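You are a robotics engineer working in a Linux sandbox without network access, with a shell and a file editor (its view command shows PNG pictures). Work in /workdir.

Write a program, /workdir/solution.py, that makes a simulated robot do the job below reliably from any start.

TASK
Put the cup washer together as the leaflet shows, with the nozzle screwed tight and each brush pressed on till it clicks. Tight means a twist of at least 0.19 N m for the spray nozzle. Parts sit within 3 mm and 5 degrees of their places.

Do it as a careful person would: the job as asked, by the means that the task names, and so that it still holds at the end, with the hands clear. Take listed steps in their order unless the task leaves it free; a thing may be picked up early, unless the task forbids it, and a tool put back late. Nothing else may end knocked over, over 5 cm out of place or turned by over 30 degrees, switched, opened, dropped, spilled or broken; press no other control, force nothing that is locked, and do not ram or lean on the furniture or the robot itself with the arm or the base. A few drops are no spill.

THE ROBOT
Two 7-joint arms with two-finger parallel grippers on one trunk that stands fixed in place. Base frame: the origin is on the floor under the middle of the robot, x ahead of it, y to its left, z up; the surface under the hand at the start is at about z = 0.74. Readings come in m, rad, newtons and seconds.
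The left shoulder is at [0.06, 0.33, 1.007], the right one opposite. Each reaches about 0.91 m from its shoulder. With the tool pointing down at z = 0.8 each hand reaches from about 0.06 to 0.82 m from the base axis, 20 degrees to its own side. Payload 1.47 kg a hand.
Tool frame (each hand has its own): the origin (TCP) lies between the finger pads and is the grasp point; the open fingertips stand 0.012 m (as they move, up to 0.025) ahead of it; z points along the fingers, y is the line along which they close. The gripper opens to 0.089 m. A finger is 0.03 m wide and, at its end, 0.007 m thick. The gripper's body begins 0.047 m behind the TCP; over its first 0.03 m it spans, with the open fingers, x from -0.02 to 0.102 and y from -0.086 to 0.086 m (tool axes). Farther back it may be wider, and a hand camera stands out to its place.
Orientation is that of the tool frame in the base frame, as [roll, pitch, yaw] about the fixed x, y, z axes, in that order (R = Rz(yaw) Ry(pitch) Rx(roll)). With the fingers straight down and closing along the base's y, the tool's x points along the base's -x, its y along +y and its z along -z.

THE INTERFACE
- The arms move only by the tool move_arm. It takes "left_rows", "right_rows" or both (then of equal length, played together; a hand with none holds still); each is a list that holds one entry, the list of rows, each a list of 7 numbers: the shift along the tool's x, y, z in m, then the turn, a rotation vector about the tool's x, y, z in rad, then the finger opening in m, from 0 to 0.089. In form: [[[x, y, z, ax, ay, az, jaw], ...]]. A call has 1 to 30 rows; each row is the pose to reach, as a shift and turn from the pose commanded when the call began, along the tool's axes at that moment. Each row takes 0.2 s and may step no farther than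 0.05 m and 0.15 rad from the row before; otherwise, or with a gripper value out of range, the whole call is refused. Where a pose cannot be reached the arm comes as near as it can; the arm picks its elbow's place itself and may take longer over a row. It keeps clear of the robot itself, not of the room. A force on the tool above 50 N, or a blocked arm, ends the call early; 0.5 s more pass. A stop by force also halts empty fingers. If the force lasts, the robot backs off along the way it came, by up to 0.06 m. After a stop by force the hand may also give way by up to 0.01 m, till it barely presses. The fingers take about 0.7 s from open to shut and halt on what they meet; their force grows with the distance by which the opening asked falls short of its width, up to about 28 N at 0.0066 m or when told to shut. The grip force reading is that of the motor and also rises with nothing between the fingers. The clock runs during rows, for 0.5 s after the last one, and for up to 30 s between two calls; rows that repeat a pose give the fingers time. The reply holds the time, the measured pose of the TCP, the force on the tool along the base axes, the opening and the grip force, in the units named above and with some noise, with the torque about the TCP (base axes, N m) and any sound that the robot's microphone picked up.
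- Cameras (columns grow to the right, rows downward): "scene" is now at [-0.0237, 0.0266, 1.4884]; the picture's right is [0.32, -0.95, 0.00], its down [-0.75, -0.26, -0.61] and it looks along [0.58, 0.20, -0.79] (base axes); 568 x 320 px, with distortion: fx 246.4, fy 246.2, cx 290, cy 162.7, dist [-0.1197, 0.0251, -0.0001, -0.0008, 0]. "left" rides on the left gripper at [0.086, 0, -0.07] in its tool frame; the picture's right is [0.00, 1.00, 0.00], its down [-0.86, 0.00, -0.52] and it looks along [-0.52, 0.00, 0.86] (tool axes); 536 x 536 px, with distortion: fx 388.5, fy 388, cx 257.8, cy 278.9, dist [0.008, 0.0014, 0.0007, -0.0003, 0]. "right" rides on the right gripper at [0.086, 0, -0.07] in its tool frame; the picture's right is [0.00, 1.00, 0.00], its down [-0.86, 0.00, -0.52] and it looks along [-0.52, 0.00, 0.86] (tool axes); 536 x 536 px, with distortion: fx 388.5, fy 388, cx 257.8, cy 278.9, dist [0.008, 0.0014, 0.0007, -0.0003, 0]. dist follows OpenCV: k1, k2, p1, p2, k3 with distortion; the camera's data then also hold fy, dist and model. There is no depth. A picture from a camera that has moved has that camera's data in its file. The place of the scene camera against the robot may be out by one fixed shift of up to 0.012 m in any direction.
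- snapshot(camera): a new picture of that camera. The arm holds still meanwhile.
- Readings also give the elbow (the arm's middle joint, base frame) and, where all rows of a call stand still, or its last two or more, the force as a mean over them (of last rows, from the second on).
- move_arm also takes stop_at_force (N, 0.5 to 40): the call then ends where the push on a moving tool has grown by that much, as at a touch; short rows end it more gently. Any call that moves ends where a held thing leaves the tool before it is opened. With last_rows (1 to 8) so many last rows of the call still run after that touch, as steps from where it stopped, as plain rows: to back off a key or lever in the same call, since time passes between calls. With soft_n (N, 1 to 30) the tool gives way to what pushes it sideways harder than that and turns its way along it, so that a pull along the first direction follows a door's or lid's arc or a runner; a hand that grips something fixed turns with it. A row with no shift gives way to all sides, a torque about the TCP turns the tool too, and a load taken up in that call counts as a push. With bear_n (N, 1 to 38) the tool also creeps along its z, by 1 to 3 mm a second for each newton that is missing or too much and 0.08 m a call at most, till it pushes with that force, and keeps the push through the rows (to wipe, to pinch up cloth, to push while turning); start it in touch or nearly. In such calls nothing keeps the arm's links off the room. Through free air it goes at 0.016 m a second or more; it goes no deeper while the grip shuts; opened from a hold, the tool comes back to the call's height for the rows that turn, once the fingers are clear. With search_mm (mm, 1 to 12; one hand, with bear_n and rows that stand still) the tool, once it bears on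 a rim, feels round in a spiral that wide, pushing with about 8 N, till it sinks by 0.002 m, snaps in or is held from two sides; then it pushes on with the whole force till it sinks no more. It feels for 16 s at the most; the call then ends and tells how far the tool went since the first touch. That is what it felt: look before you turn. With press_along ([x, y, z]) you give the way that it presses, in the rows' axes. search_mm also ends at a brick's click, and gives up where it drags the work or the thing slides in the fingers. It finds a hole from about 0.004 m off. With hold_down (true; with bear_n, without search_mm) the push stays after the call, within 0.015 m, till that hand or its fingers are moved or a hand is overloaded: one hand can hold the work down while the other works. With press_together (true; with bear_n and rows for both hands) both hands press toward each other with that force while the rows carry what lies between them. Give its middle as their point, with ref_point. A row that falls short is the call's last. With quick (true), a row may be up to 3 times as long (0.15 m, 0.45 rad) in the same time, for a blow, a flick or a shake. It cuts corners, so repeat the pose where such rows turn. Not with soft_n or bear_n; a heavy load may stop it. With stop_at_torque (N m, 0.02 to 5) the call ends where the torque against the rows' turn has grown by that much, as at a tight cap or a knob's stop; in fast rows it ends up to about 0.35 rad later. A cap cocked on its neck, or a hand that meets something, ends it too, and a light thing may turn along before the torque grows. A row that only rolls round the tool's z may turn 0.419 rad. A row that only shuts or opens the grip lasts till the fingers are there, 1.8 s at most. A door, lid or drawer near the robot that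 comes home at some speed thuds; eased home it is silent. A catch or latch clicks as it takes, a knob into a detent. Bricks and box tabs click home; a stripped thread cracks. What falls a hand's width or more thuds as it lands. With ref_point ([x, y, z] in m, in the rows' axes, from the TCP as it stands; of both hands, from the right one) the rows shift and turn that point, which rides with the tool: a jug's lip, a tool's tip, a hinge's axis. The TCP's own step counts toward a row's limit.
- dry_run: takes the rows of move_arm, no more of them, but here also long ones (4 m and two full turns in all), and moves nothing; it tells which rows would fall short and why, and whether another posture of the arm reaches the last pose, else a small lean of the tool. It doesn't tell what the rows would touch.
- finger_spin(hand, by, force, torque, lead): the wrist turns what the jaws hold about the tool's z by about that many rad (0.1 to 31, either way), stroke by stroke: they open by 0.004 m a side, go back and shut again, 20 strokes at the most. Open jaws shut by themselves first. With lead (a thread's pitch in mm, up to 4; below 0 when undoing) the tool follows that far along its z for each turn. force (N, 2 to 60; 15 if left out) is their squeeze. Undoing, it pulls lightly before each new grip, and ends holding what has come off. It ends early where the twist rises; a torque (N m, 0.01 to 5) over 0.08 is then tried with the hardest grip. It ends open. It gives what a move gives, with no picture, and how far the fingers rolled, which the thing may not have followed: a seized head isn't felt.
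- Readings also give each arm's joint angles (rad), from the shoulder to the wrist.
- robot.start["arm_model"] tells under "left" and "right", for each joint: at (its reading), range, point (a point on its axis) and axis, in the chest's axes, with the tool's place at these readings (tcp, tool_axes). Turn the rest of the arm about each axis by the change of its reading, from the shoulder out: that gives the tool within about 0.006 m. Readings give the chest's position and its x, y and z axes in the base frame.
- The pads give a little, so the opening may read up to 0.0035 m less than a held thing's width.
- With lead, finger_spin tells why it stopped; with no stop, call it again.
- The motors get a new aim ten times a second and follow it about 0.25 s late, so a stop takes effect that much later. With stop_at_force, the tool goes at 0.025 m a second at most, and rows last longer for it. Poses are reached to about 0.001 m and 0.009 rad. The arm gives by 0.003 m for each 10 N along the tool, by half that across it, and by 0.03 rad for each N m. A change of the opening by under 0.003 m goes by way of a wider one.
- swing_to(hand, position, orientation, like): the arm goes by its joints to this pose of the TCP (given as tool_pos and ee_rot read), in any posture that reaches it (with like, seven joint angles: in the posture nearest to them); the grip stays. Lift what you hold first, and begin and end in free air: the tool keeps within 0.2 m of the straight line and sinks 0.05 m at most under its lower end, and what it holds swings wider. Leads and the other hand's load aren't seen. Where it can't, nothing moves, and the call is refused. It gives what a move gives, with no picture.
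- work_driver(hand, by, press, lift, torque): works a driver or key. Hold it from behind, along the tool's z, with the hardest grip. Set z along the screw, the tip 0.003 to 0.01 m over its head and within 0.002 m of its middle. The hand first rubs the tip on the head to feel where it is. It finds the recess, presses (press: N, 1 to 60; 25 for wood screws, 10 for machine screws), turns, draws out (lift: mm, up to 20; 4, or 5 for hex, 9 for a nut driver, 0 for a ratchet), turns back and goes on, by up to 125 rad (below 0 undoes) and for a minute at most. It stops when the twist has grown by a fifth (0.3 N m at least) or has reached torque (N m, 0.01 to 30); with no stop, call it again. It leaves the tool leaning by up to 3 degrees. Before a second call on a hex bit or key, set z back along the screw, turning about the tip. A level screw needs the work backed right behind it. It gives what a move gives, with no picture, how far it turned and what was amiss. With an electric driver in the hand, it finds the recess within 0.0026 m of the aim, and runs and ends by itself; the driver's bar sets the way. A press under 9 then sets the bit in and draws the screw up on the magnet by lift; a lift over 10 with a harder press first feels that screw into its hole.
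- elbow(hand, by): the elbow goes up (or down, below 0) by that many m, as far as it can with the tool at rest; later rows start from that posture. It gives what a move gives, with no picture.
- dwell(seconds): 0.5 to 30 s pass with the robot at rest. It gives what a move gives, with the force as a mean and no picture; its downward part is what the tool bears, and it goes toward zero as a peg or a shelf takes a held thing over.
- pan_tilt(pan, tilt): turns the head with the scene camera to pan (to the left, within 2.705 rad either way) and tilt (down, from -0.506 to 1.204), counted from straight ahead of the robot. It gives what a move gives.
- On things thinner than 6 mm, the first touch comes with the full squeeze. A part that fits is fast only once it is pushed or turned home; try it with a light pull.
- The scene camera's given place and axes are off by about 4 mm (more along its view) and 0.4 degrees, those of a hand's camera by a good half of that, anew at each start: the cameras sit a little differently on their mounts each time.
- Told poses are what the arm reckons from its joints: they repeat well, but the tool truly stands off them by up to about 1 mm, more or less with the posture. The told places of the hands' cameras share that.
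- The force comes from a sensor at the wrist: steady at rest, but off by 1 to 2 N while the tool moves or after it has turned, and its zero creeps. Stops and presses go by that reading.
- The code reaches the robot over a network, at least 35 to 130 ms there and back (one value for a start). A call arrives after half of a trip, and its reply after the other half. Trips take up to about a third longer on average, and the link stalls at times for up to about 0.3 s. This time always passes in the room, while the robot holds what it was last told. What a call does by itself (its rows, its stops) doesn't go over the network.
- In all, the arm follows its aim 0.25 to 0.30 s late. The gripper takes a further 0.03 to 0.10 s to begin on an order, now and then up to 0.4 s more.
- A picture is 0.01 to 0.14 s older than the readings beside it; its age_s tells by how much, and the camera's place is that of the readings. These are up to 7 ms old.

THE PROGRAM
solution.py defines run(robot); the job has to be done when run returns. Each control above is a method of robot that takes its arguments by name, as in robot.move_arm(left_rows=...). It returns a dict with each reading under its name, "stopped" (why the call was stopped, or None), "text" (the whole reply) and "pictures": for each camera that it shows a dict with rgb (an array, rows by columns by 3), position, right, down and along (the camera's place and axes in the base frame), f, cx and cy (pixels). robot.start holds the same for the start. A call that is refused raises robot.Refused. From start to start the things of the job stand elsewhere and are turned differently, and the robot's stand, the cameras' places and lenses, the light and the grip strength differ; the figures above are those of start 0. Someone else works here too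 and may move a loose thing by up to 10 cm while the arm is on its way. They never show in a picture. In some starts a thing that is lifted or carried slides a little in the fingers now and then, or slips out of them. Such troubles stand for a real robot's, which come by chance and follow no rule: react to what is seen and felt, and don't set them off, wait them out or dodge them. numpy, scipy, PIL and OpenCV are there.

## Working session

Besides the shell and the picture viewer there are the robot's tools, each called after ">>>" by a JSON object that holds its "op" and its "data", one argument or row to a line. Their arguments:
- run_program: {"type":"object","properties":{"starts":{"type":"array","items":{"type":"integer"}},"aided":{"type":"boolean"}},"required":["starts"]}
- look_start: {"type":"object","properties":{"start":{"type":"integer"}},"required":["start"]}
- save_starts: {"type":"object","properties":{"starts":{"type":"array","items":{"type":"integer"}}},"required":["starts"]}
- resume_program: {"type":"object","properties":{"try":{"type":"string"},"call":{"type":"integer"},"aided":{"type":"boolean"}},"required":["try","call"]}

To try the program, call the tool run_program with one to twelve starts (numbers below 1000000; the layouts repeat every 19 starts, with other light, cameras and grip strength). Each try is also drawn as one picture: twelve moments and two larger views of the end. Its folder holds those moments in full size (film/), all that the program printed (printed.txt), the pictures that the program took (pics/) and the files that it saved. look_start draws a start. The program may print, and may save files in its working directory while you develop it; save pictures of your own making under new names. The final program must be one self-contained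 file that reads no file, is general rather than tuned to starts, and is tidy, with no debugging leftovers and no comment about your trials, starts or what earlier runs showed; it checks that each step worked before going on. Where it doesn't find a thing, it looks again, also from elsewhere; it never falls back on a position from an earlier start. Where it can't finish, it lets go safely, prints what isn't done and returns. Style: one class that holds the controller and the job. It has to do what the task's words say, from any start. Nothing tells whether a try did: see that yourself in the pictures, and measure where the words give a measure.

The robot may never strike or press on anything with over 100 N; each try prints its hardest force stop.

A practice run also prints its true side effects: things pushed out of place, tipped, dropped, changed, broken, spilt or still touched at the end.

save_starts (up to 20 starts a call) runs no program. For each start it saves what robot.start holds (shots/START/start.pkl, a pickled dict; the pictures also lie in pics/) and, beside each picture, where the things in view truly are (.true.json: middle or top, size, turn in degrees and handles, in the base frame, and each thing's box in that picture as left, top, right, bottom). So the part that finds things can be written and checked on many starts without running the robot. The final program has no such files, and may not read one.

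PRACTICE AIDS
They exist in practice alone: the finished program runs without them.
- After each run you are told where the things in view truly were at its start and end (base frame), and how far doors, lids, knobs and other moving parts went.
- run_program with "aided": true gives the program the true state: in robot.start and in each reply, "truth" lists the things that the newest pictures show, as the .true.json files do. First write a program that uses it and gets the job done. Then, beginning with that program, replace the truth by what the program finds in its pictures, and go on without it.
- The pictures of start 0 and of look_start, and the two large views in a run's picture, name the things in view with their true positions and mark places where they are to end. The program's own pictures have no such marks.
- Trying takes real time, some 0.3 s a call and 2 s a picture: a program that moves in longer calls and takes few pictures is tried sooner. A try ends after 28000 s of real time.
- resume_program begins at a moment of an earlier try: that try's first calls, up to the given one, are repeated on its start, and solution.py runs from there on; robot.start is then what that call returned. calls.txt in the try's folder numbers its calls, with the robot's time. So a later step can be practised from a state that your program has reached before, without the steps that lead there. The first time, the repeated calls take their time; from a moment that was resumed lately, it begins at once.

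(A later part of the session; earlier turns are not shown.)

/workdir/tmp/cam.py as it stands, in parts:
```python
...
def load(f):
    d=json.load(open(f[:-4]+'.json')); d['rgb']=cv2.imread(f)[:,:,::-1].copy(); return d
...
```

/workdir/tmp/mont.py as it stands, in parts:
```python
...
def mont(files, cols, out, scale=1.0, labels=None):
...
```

View /workdir/tmp/a.png

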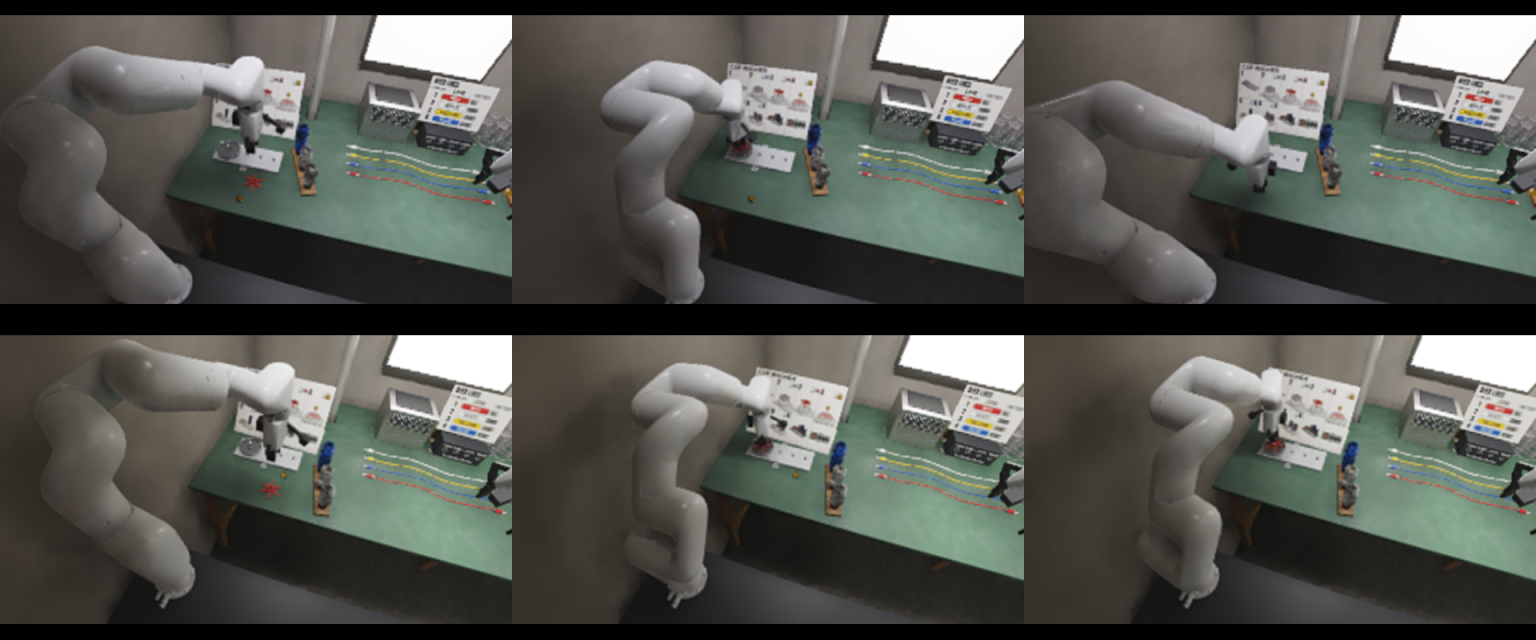

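```bash
cd /workdir && ls && ls tmp runs && wc -l solution.py && cat solution.py
```

```text
pics
runs
shots
solution.py
start0
tmp
runs:
002_start1
003_start1
004_start1
005_start1
006_start1
007_start1
008_start1
009_start3
010_start0
010_start10
010_start11
010_start12
010_start13
010_start2
010_start4
010_start5
010_start6
010_start7
010_start8
010_start9

tmp:
a.png
aided.py
aided_sol.py
b.png
base.py
cam.py
kin.py
last.py
mont.py
posts.json
188 solution.py
import numpy as np, cv2, json
from scipy.spatial.transform import Rotation
rad=np.radians
TABLE=0.74
UP=np.array([0,0,1.])
def attitude(heading,tilt=0.):
    return Rotation.from_euler('ZY',[heading,-tilt]).as_matrix()@np.diag([1.,-1,-1])
def tip(w): return np.interp(w,[0,0.024,0.035,0.05,0.07,0.089],[0.025,0.0252,0.0244,0.0228,0.0185,0.012])
POSTS=[[0.466, 0.49, 0.5745, 0.403], [0.32, 0.387, 0.5245, 0.303], [0.401, 0.47, 0.5745, 0.403], [0.535, 0.443, 0.6745, 0.353], [0.519, 0.304, 0.6745, 0.303], [0.348, 0.4, 0.5745, 0.303], [0.423, 0.481, 0.6245, 0.403], [0.459, 0.38, 0.6245, 0.353], [0.455, 0.487, 0.6245, 0.403], [0.423, 0.431, 0.5745, 0.353], [0.474, 0.403, 0.6245, 0.303], [0.515, 0.404, 0.6745, 0.353], [0.387, 0.377, 0.5745, 0.353], [0.456, 0.526, 0.6245, 0.403], [0.481, 0.41, 0.6745, 0.353], [0.462, 0.385, 0.6245, 0.303], [0.531, 0.532, 0.6745, 0.453], [0.45, 0.415, 0.6245, 0.353], [0.379, 0.456, 0.5245, 0.353]]
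class J:
    def __init__(s,robot):
        s.robot=robot; s.state=robot.start; s.jaw={'left':0.089,'right':0.089}; s.aim={}; s.k=0
        for h in s.jaw: s.aim[h]=s.pose(h)
        s.T={}; s.upd(robot.start)
    def upd(s,o):
        if 'truth' in o: s.truth=o['truth']
    def call(s,n,**k):
        s.state=getattr(s.robot,n)(**k); s.upd(s.state)
        ex=[l[:150] for l in s.state['text'].split('\n') if not l.startswith(('time_s','left_','right_','chest','head','stops so far')) and 'joints allow' not in l and 'changed by as much' not in l]
        if ex: print('   !',s.state['time_s'],ex)
        e=s.state['left_elbow']; s.minel=min(getattr(s,'minel',9),e[2]); s.maxely=max(getattr(s,'maxely',-9),e[1]); s.j7=max(getattr(s,'j7',0),abs(s.state['left_joint angles'][6])) if s.state['time_s']>12 else 0
        return s.state
    def pose(s,h):
        return np.array(s.state[h+'_tool_pos']),Rotation.from_euler('xyz',s.state[h+'_ee_rot']).as_matrix()
    def angles(s,h,R):
        fore=s.pose(h)[0]-0.247*R[:,2]-s.state[h+'_elbow']
        guess=np.arctan2(fore[1],fore[0])+s.state[h+'_joint angles'][6]*(1 if h=='left' else -1)
        hd=np.arctan2(R[0,1],-R[1,1]); hd+=2*np.pi*np.round((guess-hd)/(2*np.pi))
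        return hd,np.arctan2(R[2,0],-R[2,2])
    def move(s,h,pos=None,heading=None,tilt=None,jaw=None,step=0.04,hold=1,**k):
        p0,R0=s.aim[h]; h0,t0=s.angles(h,R0)
        a=np.r_[p0,h0,t0]; b=a.copy()
        if pos is not None: b[:3]=pos
        if heading is not None: b[3]=heading
        if tilt is not None: b[4]=tilt
        if jaw is not None: s.jaw[h]=jaw
        n=int(np.ceil(max(1,np.linalg.norm((b-a)[:3])/step,np.linalg.norm((b-a)[3:])/0.13)))
        way=[a+(b-a)*i/n for i in range(1,n+1)]+[b]*hold
        while way:
            cnt=30 if abs(b[3]-a[3])<2.8 else 20
            part,way=way[:cnt],way[cnt:]
            p0,R0=s.aim[h]
            rows=[[*(R0.T@(w[:3]-p0)),*Rotation.from_matrix(R0.T@attitude(*w[3:])).as_rotvec(),s.jaw[h]] for w in part]
            o=s.call('move_arm',**{h+'_rows':[np.array(rows).tolist()]},**k)
            s.aim[h]=(part[-1][:3],attitude(*part[-1][3:]))
            if o['stopped'] or 'out of reach' in o['text']:
                s.aim[h]=s.pose(h); return False
        if np.linalg.norm(s.pose(h)[0]-s.aim[h][0])>0.002:
            print('   resync',np.round(s.pose(h)[0]-s.aim[h][0],4)); s.aim[h]=s.pose(h)
        return True
    def still(s,h,n=1,jaw=None,**k):
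        if jaw is not None: s.jaw[h]=jaw
        o=s.call('move_arm',**{h+'_rows':[[[0,0,0,0,0,0,s.jaw[h]]]*n]},**k)
        if k: s.aim[h]=s.pose(h)
        return o
    def snap(s,c,tag):
        o=s.robot.snapshot(camera=c); s.upd(o); p=o['pictures'][c]; s.k+=1
        cv2.imwrite(f'd{s.k:03d}_{tag}.png',p['rgb'][:,:,::-1])
        d={k:(np.asarray(v).tolist()) for k,v in p.items() if k!='rgb'}
        d.update(truth=o['truth'],tool=s.state[c+'_tool_pos'],rot=s.state[c+'_ee_rot'],width=s.state[c+'_gripper_width'],post=s.post.tolist())
        json.dump(d,open(f'd{s.k:03d}_{tag}.json','w'))
    def get(s,name,near=None):
        c=[t for t in s.truth if t['name']==name]
        if near is not None: c.sort(key=lambda t:np.linalg.norm(np.array(t['centre'][:2])-near[:2]))
        return c[0] if c else None
    def stretch(s,h,p,R):
        w=p-0.2467*R[:,2]-[0.06,0.33 if h=='left' else -0.33,1.007]
        al=w@R[:,2]; return np.hypot(al,np.linalg.norm(w-al*R[:,2])-0.0767)
    def clearance(s,p,R,jaw,cyl):
        w=jaw/2
        S=[(x,sg*y,z,r) for sg in(1,-1) for x,y,z,r in((0.01,w+0.003,0.018,0.006),(-0.01,w+0.003,0.018,0.006),(0.006,w+0.01,-0.01,0.012),(-0.006,w+0.01,-0.01,0.012),(0,w+0.024,-0.04,0.018),(0,w+0.022,-0.065,0.02),(0,0.028,-0.11,0.04),(0.087,0.008,-0.062,0.016),(0.055,0.008,-0.062,0.016),(0.08,0.005,-0.09,0.022))]
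        S+=[(0,0,-0.15,0.045),(0,0,-0.2,0.05),(0,0,-0.26,0.055)]
        S=np.array(S); P=p+S[:,:3]@R.T
        d=[s.post[1]+0.197-P[:,1]]
        d.append(np.where(P[:,1]>s.post[1]-0.31,(s.post[0]+0.12+(P[:,2]-TABLE)*0.5-P[:,0])*0.9,1))
        for x,y,r,top in cyl:
            a=np.hypot(P[:,0]-x,P[:,1]-y)-r; b=P[:,2]-top
            d.append(np.where((a<0)&(b<0),np.maximum(a,b),np.hypot(np.maximum(a,0),np.maximum(b,0))))
        return (np.array(d)-S[:,3]).min()
    def plan(s,h,pt,ahead,jaw,cyl,prefer,tilts=(0,10,20,30),rise=0.1):
        best=None; az=np.arctan2(pt[1]-0.33,pt[0]-0.06)
        for t in rad(tilts):
            for hd in az+rad(np.arange(-130,151,10)):
                R=attitude(hd,t); p=pt-ahead*R[:,2]
                if max(s.stretch(h,p,R),s.stretch(h,p+rise*UP,R))>0.632: continue
                c=s.clearance(p,R,jaw,cyl)
                cost=100*max(0,0.025-c)+2*t+0.1*abs(hd-prefer)
                if best is None or cost<best[0]: best=(cost,hd,t,c)
        print('  plan',np.round(np.degrees(best[1:3])),round(best[3],3)); return best[1:3]
    def cyls(s,skip=None):
        c=[(*b['centre'][:2],0.0245,b['foot_top_z'][1]) for b in s.brushes if b is not skip]
        return c+[(*s.post,0.012,0.815)]
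    def travel(s,h,p,hd,t,z,jaw=None):
        q=s.aim[h][0]
        if q[2]<z-0.002: s.move(h,[q[0],q[1],z],hold=0)
        s.move(h,[p[0],p[1],max(z,p[2])],hd,t,jaw)
        if p[2]<z: s.move(h,p)
    def rep(s,tag,name):
        t=s.get(name,s.pose('left')[0]); p,R=s.pose('left')
        print('  ',tag,s.state['time_s'],'tcp',p,'w',s.state['left_gripper_width'],'g',s.state['left_grip_force'],'rel',t and np.round(R.T@(t['centre']-p),4),t and (t['centre'],t['yaw'],t['tilt']))
    def small(s,name,gz,jaw,seat,pr):
        L='left'; print(name); tag=name.split()[1]
        t=s.known[name]
        for k in range(3):
            pt=np.r_[t['centre'][:2],TABLE+gz]
            hd,tl=s.plan(L,pt,0.025,jaw,s.cyls(),pr,rise=0.08)
            p=pt-0.025*attitude(hd,tl)[:,2]
            s.travel(L,p+0.08*UP,hd,tl,0.96,jaw); s.snap(L,tag+'_hover')
            t=s.get(name) or t
            if np.linalg.norm(t['centre'][:2]-pt[:2])>0.002: print('  MOVED',pt,t); continue
            s.move(L,p+0.022*UP); s.snap(L,tag+'_near')
            t=s.get(name) or t
            if np.linalg.norm(t['centre'][:2]-pt[:2])>0.002: print('  MOVED near',pt,t); continue
            break
        s.move(L,p,step=0.004,stop_at_force=5); s.still(L,1,0.0); s.snap(L,tag+'_grip'); s.rep('grip',name)
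        rel=s.get(name)['centre'][:2]-s.pose(L)[0][:2]
        s.move(L,p+0.075*UP,step=0.02); s.snap(L,tag+'_lift'); s.rep('lift',name)
        far=pt[1]<s.post[1]-0.22
        hd2=rad(-90) if hd<0 else rad(90)
        if tag=='star': hd2=hd+rad((90-t['yaw']+30)%60-30); hd2+=np.round((rad(-90 if hd<0 else 90)-hd2)/rad(60))*rad(60)
        if tag=='nozzle': hd2=rad(90)
        if tl>0: hd2=rad(0)
        off=attitude(hd2,tl)[:,2]*0.025
        top=np.r_[s.post,0.803+gz]-off
        s.travel(L,top+0.01*UP,hd2,tl,0.96 if far else 0.84); s.snap(L,tag+'_over'); s.rep('over',name)
        t=s.get(name)
        if s.state['left_gripper_width']<0.015 or t is None: print('  LOST'); return False
        top[:2]+=s.post-t['centre'][:2]
        s.move(L,top+0.004*UP)
        s.move(L,top-(0.803-seat+0.002)*UP,step=0.002,stop_at_force=3.5); s.snap(L,tag+'_down'); s.rep('down',name)
        if tag=='nozzle':
            if tl>0: s.still(L,1,0.04); s.move(L,s.aim[L][0]+0.03*UP); s.move(L,np.r_[s.post,0.85],rad(90),0); s.move(L,np.r_[s.post,0.825])
            for i in range(7):
                if s.aim[L][0][2]<0.8215: s.move(L,[*s.aim[L][0][:2],0.8215])
                o=s.call('finger_spin',hand=L,by=10.0,force=15,torque=0.26,lead=1.5); s.aim[L]=s.pose(L); s.rep('spin',name); s.rep('    ','rinser star')
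                if o['stopped'] or 'stopped' in o['text']: break
        s.still(L,1,0.04); s.move(L,s.aim[L][0]+0.09*UP); s.snap(L,tag+'_done'); s.rep('done',name)
        return True
    def brush(s,b,peg,hd2):
        L='left'; name=b['name']; print(name); tag=name.split()[0]
        for k in range(3):
            top=b['foot_top_z'][1]; pt=np.r_[b['centre'][:2],top-0.022]
            hd,tl=s.plan(L,pt,0.0,0.08,s.cyls(b),rad(-20),rise=0.06)
            s.travel(L,pt+0.07*UP,hd,tl,0.96,0.08); s.snap(L,tag+'_hover')
            t=s.get(name,pt) or b
            if np.linalg.norm(t['centre'][:2]-pt[:2])>0.002: print('  MOVED',pt,t); b.update(t); continue
            break
        s.move(L,pt,step=0.01); s.snap(L,tag+'_near'); s.still(L,1,0.0); s.snap(L,tag+'_grip'); s.rep('grip',name)
        s.move(L,pt+0.03*UP,step=0.006); s.snap(L,tag+'_lift'); s.rep('lift',name)
        if hd2 is None: hd2=hd
        P=np.r_[s.post+[0,-0.0875-0.0575*peg],pt[2]]
        s.travel(L,P+0.028*UP,hd2,tl,pt[2]+0.04 if tag=='tall' else pt[2]+0.17); s.snap(L,tag+'_over'); s.rep('over',name)
        t=s.get(name,P)
        if s.state['left_gripper_width']<0.03 or t is None: print('  LOST'); return False
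        s.move(L,P-0.002*UP,step=0.002,stop_at_force=4); s.rep('down',name)
        s.still(L,6,bear_n=12,press_along=(attitude(hd2,tl).T@-UP).tolist()); s.snap(L,tag+'_down'); s.rep('press',name)
        s.still(L,1,0.07); s.move(L,P+0.1*UP); s.snap(L,tag+'_done'); s.rep('done',name)
        b['centre']=P.tolist()
        return True
    def run(s):
        L='left'
        st=s.get('round strainer')['centre']
        s.post=np.array(min(POSTS,key=lambda r:np.hypot(r[0]-st[0],r[1]-st[1]))[2:])
        p=s.aim['right'][0]; s.move('right',[p[0],p[1],max(p[2],1.05)],hold=0)
        s.move('right',[0.36,-0.42,1.1],rad(120)*np.sign(s.angles('right',s.aim['right'][1])[0]),0)
        p=s.aim[L][0]; s.move(L,[p[0],min(p[1]-0.04,0.33),1.1],hold=0)
        s.known={}; seen={}
        for P in ([0.48,0.28,1.12],[s.post[0]-0.09,s.post[1]-0.03,1.12],[s.post[0]-0.09,s.post[1]-0.32,1.12]):
            s.move(L,P,0,rad(20)); s.snap(L,'survey')
            for t in s.truth: seen[t['name'],tuple(t['centre'])]=t; s.known[t['name']]=t
        s.brushes=sorted([t for t in seen.values() if t['name'] in('tall brush','short brush')],key=lambda t:-t['centre'][0])
        print('post',s.post,[(t['name'],t['centre']) for t in seen.values() if 'plug' not in t['name']])
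        s.move(L,np.r_[s.post,1.0],rad(-120),0)
        for hd in (-120,-30,60,140):
            s.move(L,np.r_[s.post,0.90],rad(hd),0); s.snap(L,'base')
        ok=s.small('round strainer',0.0045,0.042,0.760,rad(-90)) and s.small('rinser star',0.0098,0.036,0.776,rad(-90)) and s.small('spray nozzle',0.002,0.044,0.796,rad(90))
        ok=ok and s.brush(s.brushes[0],1,None) and s.brush(s.brushes[1],0,rad(90)) and s.brush(s.brushes[2],2,rad(-90))
        if not ok:
            s.move(L,s.aim[L][0]*[1,1,0]+1.0*UP,jaw=0.089); 
        s.move(L,[s.post[0]-0.09,s.post[1]-0.15,1.12],0,rad(20),0.089); s.snap(L,'end')
        print('END',ok,'elbow',s.minel,s.maxely,'J7',s.j7,[(t['name'],t['centre'],t['yaw'],t['tilt']) for t in s.truth if 'plug' not in t['name']] if not ok else '')
def run(robot):
    import sys,io
    out=sys.stdout; sys.stdout=open('log.txt','w')
    try: J(robot).run()
    finally:
        sys.stdout.close(); sys.stdout=out
    print(''.join(l[:200] for l in open('log.txt') if 'MOVED' in l or 'LOST' in l or 'END' in l))
```

```bash
cd /workdir && cat tmp/cam.py tmp/kin.py tmp/mont.py tmp/last.py; cat tmp/posts.json
```

```text
import numpy as np, cv2, json
def load(f):
    d=json.load(open(f[:-4]+'.json')); d['rgb']=cv2.imread(f)[:,:,::-1].copy(); return d
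class Cam:
    def __init__(s,d):
        if isinstance(d,str): d=load(d)
        s.d=d; s.rgb=d['rgb']; s.p=np.array(d['position'],float)
        R=np.array([d['right'],d['down'],d['along']],float); u,_,v=np.linalg.svd(R); s.R=u@v
        s.K=np.array([[d['f'],0,d['cx']],[0,d.get('fy',d['f']),d['cy']],[0,0,1]]); s.dist=np.array(d.get('dist',[0]*5),float)
    def proj(s,P):
        P=np.asarray(P,float); q=(P.reshape(-1,3)-s.p)@s.R.T
        uv=cv2.projectPoints(q,np.zeros(3),np.zeros(3),s.K,s.dist)[0]
        return uv.reshape(*P.shape[:-1],2)
    def ray(s,uv):
        uv=np.asarray(uv,float); n=cv2.undistortPoints(uv.reshape(-1,1,2),s.K,s.dist).reshape(-1,2)
        d=np.c_[n,np.ones(len(n))]@s.R; d/=np.linalg.norm(d,axis=1)[:,None]
        return d.reshape(*uv.shape[:-1],3)
    def hit(s,uv,z):
        d=s.ray(uv); return s.p+d*((z-s.p[2])/d[...,2])[...,None]
def tri(obs):
    A=np.zeros((3,3)); b=np.zeros(3)
    for c,uv in obs:
        d=c.ray(uv); M=np.eye(3)-np.outer(d,d); A+=M; b+=M@c.p
    P=np.linalg.solve(A,b); return P,[np.round(c.proj(P)-uv,1) for c,uv in obs]
def circ(c,r,z,n=90):
    a=np.linspace(0,2*np.pi,n); return np.c_[c[0]+r*np.cos(a),c[1]+r*np.sin(a),np.full(n,z)]
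def overlay(c,curves,centre,half,k=5,gamma=1.0):
    u,v=np.round(c.proj(centre)).astype(int); x0,y0=u-half,v-half
    M=np.array([[k,0,-x0*k],[0,k,-y0*k]],float)
    im=cv2.warpAffine(c.rgb[:,:,::-1].copy(),M,(2*half*k,2*half*k),flags=cv2.INTER_CUBIC)
    im=(255*(im/255.)**gamma).astype(np.uint8)
    for cv in curves:
        uv=(c.proj(cv)-[x0,y0])*k
        for p in uv: cv2.circle(im,(int(p[0]*16),int(p[1]*16)),12,(0,255,0),-1,cv2.LINE_AA,4)
    return im[::-1,::-1].copy()
def section(c,origin,ex,ey,w,h,res):
    xs=np.arange(-w/2,w/2,res); ys=np.arange(-h/2,h/2,res)
    P=np.array(origin)+xs[None,:,None]*np.array(ex)+ys[:,None,None]*np.array(ey)
    uv=c.proj(P).astype(np.float32)
    return cv2.remap(c.rgb[:,:,::-1].copy(),uv[...,0],uv[...,1],cv2.INTER_CUBIC)
def grid(im,res,x0,y0,sx=1,sy=1,step=0.005):
    im=im.copy()
    h,w=im.shape[:2]
    for i in range(w):
        a,b=x0+sx*res*(i-.5),x0+sx*res*(i+.5)
        if np.floor(a/step)!=np.floor(b/step):
            im[::4,i]=(0,255,255); v=round((a+b)/2/step)
            if v%2==0: cv2.putText(im,'%d'%round(v*step*1000),(i+1,10),0,0.35,(0,255,255),1)
    for i in range(h):
        a,b=y0+sy*res*(i-.5),y0+sy*res*(i+.5)
        if np.floor(a/step)!=np.floor(b/step):
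            im[i,::4]=(0,255,255); v=round((a+b)/2/step)
            if v%2==0: cv2.putText(im,'%d'%round(v*step*1000),(0,i-1),0,0.35,(0,255,255),1)
    return im
import numpy as np, pickle
from scipy.spatial.transform import Rotation as Rot
class Arm:
    def __init__(s,start,h):
        m=start['arm_model'][h]; s.at=np.array(m['at']); s.rng=np.array(m['range']); s.pt=np.array(m['point'])+start['chest position']
        s.ax=np.array(m['axis']); s.ax/=np.linalg.norm(s.ax,axis=1)[:,None]; s.tcp=np.array(m['tcp'])+start['chest position']; s.R=np.array(m['tool_axes']).T
    def fk(s,q):
        R=np.eye(3); t=np.zeros(3); P=[];A=[]
        for i in range(7):
            P.append(R@s.pt[i]+t); A.append(R@s.ax[i])
            Q=Rot.from_rotvec(s.ax[i]*(q[i]-s.at[i])).as_matrix()
            t=t+R@(s.pt[i]-Q@s.pt[i]); R=R@Q
        return R@s.tcp+t,R@s.R,np.array(P),np.array(A)
    def ik(s,p,R,q):
        q=q.copy()
        for it in range(80):
            x,Q,P,A=s.fk(q); e=np.r_[p-x,0.3*Rot.from_matrix(R@Q.T).as_rotvec()]
            if np.linalg.norm(e)<2e-4: break
            J=np.r_[np.cross(A,x-P).T,0.3*A.T]
            dq=J.T@np.linalg.solve(J@J.T+1e-4*np.eye(6),e); dq*=min(1,0.3/np.abs(dq).max())
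            q=q+dq; q[:6]=np.clip(q[:6],s.rng[:6,0],s.rng[:6,1])
        return q,np.linalg.norm(e)
import cv2, numpy as np, sys
def mont(files, cols, out, scale=1.0, labels=None):
    ims=[cv2.imread(f) if isinstance(f,str) else f for f in files]
    ims=[cv2.resize(i,None,fx=scale,fy=scale,interpolation=cv2.INTER_AREA if scale<1 else cv2.INTER_CUBIC) for i in ims]
    h=max(i.shape[0] for i in ims); w=max(i.shape[1] for i in ims)
    rows=(len(ims)+cols-1)//cols
    M=np.zeros((rows*h,cols*w,3),np.uint8)
    for k,i in enumerate(ims):
        i=i.copy()
        if labels: cv2.putText(i,str(labels[k]),(3,14),0,0.5,(0,255,255),1)
        M[k//cols*h:k//cols*h+i.shape[0],k%cols*w:k%cols*w+i.shape[1]]=i
    cv2.imwrite(out,M)
import sys,glob; sys.path.insert(0,'/workdir/tmp')
from mont import *
d=sorted(glob.glob('/workdir/runs/*'))[-1]
f=[x for x in sorted(glob.glob(d+'/pics/*.png')) if '/000_' not in x]
a=sys.argv[1:]
if len(a)>2: f=f[int(a[2]):]
mont([cv2.imread(x)[::-1,::-1] if 'scene' not in x else cv2.imread(x) for x in f],int(a[0]) if a else 4,'/workdir/tmp/a.png',float(a[1]) if len(a)>1 else 0.7,[x.split('/')[-1] for x in f])
{"0": [0.5745, 0.403], "1": [0.5245000000000001, 0.30300000000000005], "2": [0.5745, 0.403], "3": [0.6745, 0.35300000000000004], "4": [0.6745, 0.303], "5": [0.5745, 0.30300000000000005], "6": [0.6245, 0.403], "7": [0.6245, 0.35300000000000004], "8": [0.6245, 0.403], "9": [0.5745, 0.35300000000000004], "10": [0.6245, 0.30300000000000005], "11": [0.6745, 0.353], "12": [0.5745, 0.35300000000000004], "13": [0.6245, 0.403], "14": [0.6745, 0.353], "15": [0.6245, 0.30300000000000005], "16": [0.6745, 0.453], "17": [0.6245, 0.35300000000000004], "18": [0.5245000000000001, 0.35300000000000004]}
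```

```bash
cd /workdir && ls runs/010_start13 runs/010_start13/film && cat runs/010_start13/log.txt | head -60; cat runs/010_start4/log.txt | head -80
```

```text
runs/010_start13:
calls.txt
d001_survey.json
d001_survey.png
d002_survey.json
d002_survey.png
d003_survey.json
d003_survey.png
d004_base.json
d004_base.png
d005_base.json
d005_base.png
d006_base.json
d006_base.png
d007_base.json
d007_base.png
d008_strainer_hover.json
d008_strainer_hover.png
d009_strainer_near.json
d009_strainer_near.png
d010_strainer_grip.json
d010_strainer_grip.png
d011_strainer_lift.json
d011_strainer_lift.png
d012_strainer_over.json
d012_strainer_over.png
d013_strainer_down.json
d013_strainer_down.png
d014_strainer_done.json
d014_strainer_done.png
d015_star_hover.json
d015_star_hover.png
d016_star_near.json
d016_star_near.png
d017_star_grip.json
d017_star_grip.png
d018_star_lift.json
d018_star_lift.png
d019_star_over.json
d019_star_over.png
d020_star_down.json
d020_star_down.png
d021_star_done.json
d021_star_done.png
d022_nozzle_hover.json
d022_nozzle_hover.png
d023_nozzle_near.json
d023_nozzle_near.png
d024_nozzle_grip.json
d024_nozzle_grip.png
d025_nozzle_lift.json
d025_nozzle_lift.png
d026_nozzle_over.json
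d026_nozzle_over.png
d027_end.json
d027_end.png
film
film.png
log.txt
pics
printed.txt
solution.py

runs/010_start13/film:
00_0s.png
01_6s.png
02_21s.png
03_26s.png
04_38s.png
05_44s.png
06_59s.png
07_65s.png
08_80s.png
09_91s.png
10_103s.png
11_107s.png
post [0.6245 0.403 ] [('round strainer', [0.456, 0.526, 0.748]), ('rinser star', [0.467, 0.299, 0.748]), ('spray nozzle', [0.543, 0.203, 0.751]), ('short brush', [0.41, 0.078, 0.818]), ('tall brush', [0.583, 0.045, 0.836]), ('short brush', [0.497, 0.061, 0.818]), ('brush rest', [0.497, 0.061, 0.755])]
round strainer
  plan [-94.   0.] 0.019
   grip 47.9 tcp [0.4555 0.5262 0.7693] w 0.0244 g 28.4 rel [ 0.0001 -0.0005  0.0213] ([0.456, 0.526, 0.748], 45.0, 0)
   lift 49.7 tcp [0.4557 0.5262 0.8446] w 0.0244 g 27.5 rel [-0.0009 -0.0002  0.0216] ([0.456, 0.527, 0.823], 45.0, 0)
   over 51.9 tcp [0.625  0.4024 0.8425] w 0.0244 g 27.9 rel [-0.0006  0.      0.0215] ([0.625, 0.403, 0.821], 49.0, 0)
   down 58.8 tcp [0.6242 0.4026 0.7892] w 0.0244 g 27.8 rel [-0.0004 -0.0008  0.0212] ([0.625, 0.403, 0.768], 49.0, 0)
   done 61.5 tcp [0.6242 0.4027 0.8798] w 0.0396 g 0.0 rel [-1.000e-04 -6.000e-04  1.118e-01] ([0.625, 0.403, 0.768], 49.0, 0)
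rinser star
  plan [-94.   0.] 0.101
   grip 70.7 tcp [0.4668 0.2984 0.7747] w 0.024 g 27.9 rel [-0.0007 -0.0002  0.0267] ([0.467, 0.299, 0.748], -57.0, 0)
   lift 72.5 tcp [0.467  0.2992 0.8499] w 0.024 g 28.1 rel [-0.0009  0.      0.0269] ([0.467, 0.3, 0.823], -57.0, 0)
   over 74.5 tcp [0.6243 0.4032 0.8473] w 0.024 g 28.0 rel [0.     0.0003 0.0263] ([0.624, 0.403, 0.821], -31.0, 0)
   down 80.4 tcp [0.625  0.4036 0.8105] w 0.024 g 27.7 rel [-0.0004 -0.0002  0.0265] ([0.625, 0.404, 0.784], -31.0, 0)
   done 83.0 tcp [0.6254 0.4035 0.9009] w 0.04 g 0.0 rel [-0.0006  0.0004  0.1169] ([0.625, 0.404, 0.784], -31.0, 0)
spray nozzle
  plan [85.  0.] 0.081
   grip 97.0 tcp [0.5456 0.2023 0.7861] w 0.0 g 21.8 rel [-0.0001  0.001   0.0351] ([0.547, 0.202, 0.751], -101.0, 0)
   ! 98.3 ['stopped in row 3 (left hand): the held thing left the tool; the commanded pose is now the measured one']
   lift 98.3 tcp [0.5433 0.2021 0.7985] w 0.0 g 22.1 rel [0.0009 0.0005 0.0475] ([0.544, 0.203, 0.751], -101.0, 0)
   resync [-0.0014  0.0009 -0.0017]
   over 101.6 tcp [0.6255 0.4042 0.8403] w 0.0 g 22.5 rel [-0.2015 -0.0802  0.0898] ([0.544, 0.203, 0.751], -101.0, 0)
  LOST
END False elbow 1.2261 0.366 J7 2.239 [('round strainer', [0.625, 0.403, 0.768], 49.0, 0), ('rinser star', [0.625, 0.404, 0.784], -31.0, 0), ('spray nozzle', [0.544, 0.203, 0.751], -101.0, 0), ('short brush', [0.41, 0.078, 0.818], 79.0, 0), ('tall brush', [0.583, 0.045, 0.836], 79.0, 0), ('short brush', [0.497, 0.061, 0.818], 79.0, 0), ('brush rest', [0.497, 0.061, 0.755], -101.0, 0), ('cup washer leaflet', [0.87, 0.263, 0.873], -103.0, 0)]
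post [0.6745 0.303 ] [('round strainer', [0.519, 0.304, 0.748]), ('rinser star', [0.494, 0.147, 0.748]), ('spray nozzle', [0.578, 0.116, 0.751]), ('short brush', [0.477, -0.063, 0.818]), ('tall brush', [0.649, -0.029, 0.836]), ('short brush', [0.563, -0.046, 0.818]), ('cup washer leaflet', [0.86, 0.211, 0.873]), ('brush rest', [0.563, -0.046, 0.755])]
   ! 19.7 ['the left forearm leant on something, up to 56 N', 'hardest press of base, trunk or arm so far: 56 N', 'stopped in row 18 (left hand): the arm was blocked (forearm on something outside); the commanded pose is now the measured one']
   ! 21.5 ['the left forearm leant on something, up to 56 N', 'hardest press of base, trunk or arm so far: 56 N', 'stopped in row 3 (left hand): the arm was blocked; the commanded pose is now the measured one']
   ! 25.0 ['hardest press of base, trunk or arm so far: 56 N']
   ! 28.6 ['hardest press of base, trunk or arm so far: 56 N']
   ! 31.7 ['hardest press of base, trunk or arm so far: 56 N']
round strainer
  plan [-93.   0.] 0.081
   ! 32.9 ['hardest press of base, trunk or arm so far: 56 N']
   ! 37.5 ['hardest press of base, trunk or arm so far: 56 N']
   ! 40.7 ['hardest press of base, trunk or arm so far: 56 N']
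   ! 42.1 ['hardest press of base, trunk or arm so far: 56 N']
   ! 43.5 ['hardest press of base, trunk or arm so far: 56 N']
   ! 45.6 ['hardest press of base, trunk or arm so far: 56 N']
   ! 46.6 ['hardest press of base, trunk or arm so far: 56 N']
   grip 46.6 tcp [0.5188 0.3033 0.7689] w 0.0248 g 24.1 rel [-0.0007 -0.0001  0.0209] ([0.519, 0.304, 0.748], -73.0, 0)
   ! 48.4 ['hardest press of base, trunk or arm so far: 56 N']
   lift 48.4 tcp [0.519  0.3034 0.8443] w 0.0248 g 23.9 rel [-0.0006  0.0001  0.0213] ([0.519, 0.304, 0.823], -73.0, 0)
   ! 50.1 ['hardest press of base, trunk or arm so far: 56 N']
   over 50.1 tcp [0.6745 0.3032 0.8424] w 0.0248 g 23.8 rel [-0.0008 -0.0005  0.0214] ([0.675, 0.304, 0.821], -70.0, 0)
   ! 51.2 ['hardest press of base, trunk or arm so far: 56 N']
   ! 57.4 ['hardest press of base, trunk or arm so far: 56 N']
   down 57.4 tcp [0.6745 0.3021 0.7891] w 0.0248 g 24.1 rel [-0.0009 -0.0004  0.0211] ([0.675, 0.303, 0.768], -70.0, 0)
   ! 58.5 ['hardest press of base, trunk or arm so far: 56 N']
   ! 60.0 ['hardest press of base, trunk or arm so far: 56 N']
   done 60.0 tcp [0.6748 0.302  0.8792] w 0.0403 g 0.0 rel [-0.001   0.0002  0.1112] ([0.675, 0.303, 0.768], -70.0, 0)
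rinser star
  plan [-93.   0.] 0.083
   ! 61.3 ['hardest press of base, trunk or arm so far: 56 N']
   ! 63.3 ['hardest press of base, trunk or arm so far: 56 N']
   ! 64.7 ['hardest press of base, trunk or arm so far: 56 N']
   ! 66.1 ['hardest press of base, trunk or arm so far: 56 N']
   ! 68.2 ['hardest press of base, trunk or arm so far: 56 N']
   ! 69.2 ['hardest press of base, trunk or arm so far: 56 N']
   grip 69.2 tcp [0.4942 0.1472 0.7754] w 0.0248 g 24.0 rel [0.0002 0.0001 0.0274] ([0.494, 0.147, 0.748], 5.0, 0)
   ! 71.0 ['hardest press of base, trunk or arm so far: 56 N']
   lift 71.0 tcp [0.4939 0.1467 0.8501] w 0.0248 g 23.9 rel [-0.0003 -0.0001  0.0271] ([0.494, 0.147, 0.823], 5.0, 0)
   ! 73.1 ['hardest press of base, trunk or arm so far: 56 N']
   over 73.1 tcp [0.6744 0.3034 0.8477] w 0.0248 g 23.8 rel [-0.0006  0.0003  0.0267] ([0.674, 0.304, 0.821], 30.0, 1)
   ! 74.2 ['hardest press of base, trunk or arm so far: 56 N']
   ! 78.5 ['hardest press of base, trunk or arm so far: 56 N']
   down 78.5 tcp [0.6755 0.302  0.8113] w 0.0248 g 24.1 rel [-0.001   0.0002  0.0273] ([0.675, 0.303, 0.784], 30.0, 0)
   ! 79.6 ['hardest press of base, trunk or arm so far: 56 N']
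   ! 81.0 ['hardest press of base, trunk or arm so far: 56 N']
   done 81.0 tcp [0.6754 0.302  0.9014] w 0.0396 g 0.0 rel [-0.0005  0.0002  0.1174] ([0.675, 0.303, 0.784], 30.0, 0)
spray nozzle
  plan [88.  0.] 0.086
   ! 82.2 ['hardest press of base, trunk or arm so far: 56 N']
   ! 87.2 ['hardest press of base, trunk or arm so far: 56 N']
   ! 88.6 ['hardest press of base, trunk or arm so far: 56 N']
   ! 90.0 ['hardest press of base, trunk or arm so far: 56 N']
   ! 92.1 ['hardest press of base, trunk or arm so far: 56 N']
   ! 93.1 ['hardest press of base, trunk or arm so far: 56 N']
   grip 93.1 tcp [0.5778 0.1164 0.7662] w 0.0245 g 24.3 rel [-0.0004  0.0002  0.0152] ([0.578, 0.116, 0.751], 20.0, 0)
   ! 94.8 ['hardest press of base, trunk or arm so far: 56 N']
   lift 94.8 tcp [0.5773 0.1158 0.8423] w 0.0245 g 24.4 rel [-0.0007  0.0007  0.0153] ([0.578, 0.115, 0.827], 20.0, 0)
   ! 97.1 ['hardest press of base, trunk or arm so far: 56 N']
   over 97.1 tcp [0.674  0.3034 0.8393] w 0.0245 g 24.0 rel [-0.0004 -0.      0.0153] ([0.674, 0.303, 0.824], 22.0, 0)
   ! 98.2 ['hardest press of base, trunk or arm so far: 56 N']
   ! 100.4 ['hardest press of base, trunk or arm so far: 56 N']
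   down 100.4 tcp [0.675  0.3034 0.8244] w 0.0239 g 23.9 rel [-0.0004 -0.      0.0154] ([0.675, 0.303, 0.809], 22.0, 0)
   ! 108.0 ['the left forearm leant on something, up to 50 N', 'hardest press of base, trunk or arm so far: 56 N', 'stopped: the arm was blocked (forearm on something outside); the commanded pose is now the measured one', 'fingers rolled: 3.508', 'strokes: 2']
   spin 108.0 tcp [0.6743 0.3013 0.8238] w 0.0239 g 23.6 rel [-0.0015  0.      0.0158] ([0.675, 0.303, 0.808], 174.0, 0)
        108.0 tcp [0.6743 0.3013 0.8238] w 0.0239 g 23.6 rel [-0.0011 -0.      0.0398] ([0.675, 0.303, 0.784], 30.0, 0)
   ! 109.5 ['the left forearm leant on something, up to 42 N', 'hardest press of base, trunk or arm so far: 56 N']
   ! 110.5 ['the left forearm leant on something, up to 22 N', 'hardest press of base, trunk or arm so far: 56 N', 'stopped in row 2 (left hand): the arm was blocked; the commanded pose is now the measured one']
   done 110.5 tcp [0.6735 0.3008 0.8328] w 0.0403 g 0.1 rel [-0.0022 -0.0005  0.0248] ([0.675, 0.303, 0.808], 174.0, 0)
tall brush
  plan [-21.  10.] 0.035
   ! 112.0 ['hardest press of base, trunk or arm so far: 56 N']
   ! 115.4 ['hardest press of base, trunk or arm so far: 56 N']
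   ! 117.7 ['hardest press of base, trunk or arm so far: 56 N']
   ! 119.6 ['hardest press of base, trunk or arm so far: 56 N']
   grip 119.6 tcp [ 0.6484 -0.0293  0.8953] w 0.0481 g 23.6 rel [-0.0094  0.0001  0.0586] ([0.649, -0.03, 0.836], 101.0, 0)
   ! 121.9 ['hardest press of base, trunk or arm so far: 56 N']
   lift 121.9 tcp [ 0.6477 -0.0291  0.9249] w 0.0481 g 23.8 rel [-0.009  -0.0009  0.0582] ([0.649, -0.029, 0.866], 101.0, 0)
   ! 123.0 ['hardest press of base, trunk or arm so far: 56 N']
   ! 124.8 ['hardest press of base, trunk or arm so far: 56 N']
   ! 125.8 ['hardest press of base, trunk or arm so far: 56 N']
   over 125.8 tcp [0.6739 0.1574 0.9227] w 0.0481 g 23.4 rel [-0.0092 -0.0009  0.059 ] ([0.675, 0.158, 0.863], 101.0, 0)
```

```bash
cd /workdir && python3 -c "
import sys,glob; sys.path.insert(0,'tmp')
from mont import *
f=[f'shots/{i}/pics/000_scene.png' for i in range(12)]
import os; print(os.listdir('shots/0'),os.listdir('shots/0/pics'))
mont(f,3,'tmp/a.png',1.0,list(range(12)))
"
```

```text
['start.pkl', 'pics'] ['000_scene.png', '000_left.json', '000_left.png', '000_scene.json', '000_scene.true.json', '000_right.true.json', '000_right.png', '000_left.true.json', '000_right.json']
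```

```bash
cd /workdir && python3 -c "
import sys,glob,json; sys.path.insert(0,'tmp')
from mont import *
f=sorted(glob.glob('runs/010_start13/d02[2-5]*.png'))
for x in f:
    d=json.load(open(x[:-4]+'.json')); print(x,d['tool'],d['width'],[(t['name'],t['centre']) for t in d['truth'] if 'nozzle' in t['name']])
mont(f,4,'tmp/b.png',0.8,[x[-22:] for x in f])
"; grep -n "" runs/010_start13/calls.txt | tail -22 | cut -c1-250
```

```text
runs/010_start13/d022_nozzle_hover.png [0.5434, 0.2032, 0.8468] 0.044 [('spray nozzle', [0.543, 0.203, 0.751])]
runs/010_start13/d023_nozzle_near.png [0.543, 0.2034, 0.7885] 0.044 [('spray nozzle', [0.543, 0.203, 0.751])]
runs/010_start13/d024_nozzle_grip.png [0.5456, 0.2023, 0.7861] 0.0 [('spray nozzle', [0.547, 0.202, 0.751])]
runs/010_start13/d025_nozzle_lift.png [0.5433, 0.2021, 0.7985] 0.0 [('spray nozzle', [0.544, 0.203, 0.751])]
54:54 80.4 s move_arm
55:55 80.5 s snapshot
56:56 81.6 s move_arm
57:57 83.0 s move_arm
58:58 83.1 s snapshot
59:59 85.0 s move_arm
60:60 90.9 s move_arm
61:61 92.3 s move_arm
62:62 92.4 s snapshot
63:63 93.7 s move_arm
64:64 93.8 s snapshot
65:65 95.5 s move_arm
66:66 97.0 s move_arm
67:67 97.1 s snapshot
68:68 98.3 s move_arm
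69:69 98.4 s snapshot
70:70 99.5 s move_arm
71:71 101.6 s move_arm
72:72 101.7 s snapshot
73:73 103.5 s move_arm
74:74 106.9 s move_arm
75:75 107.0 s snapshot
```

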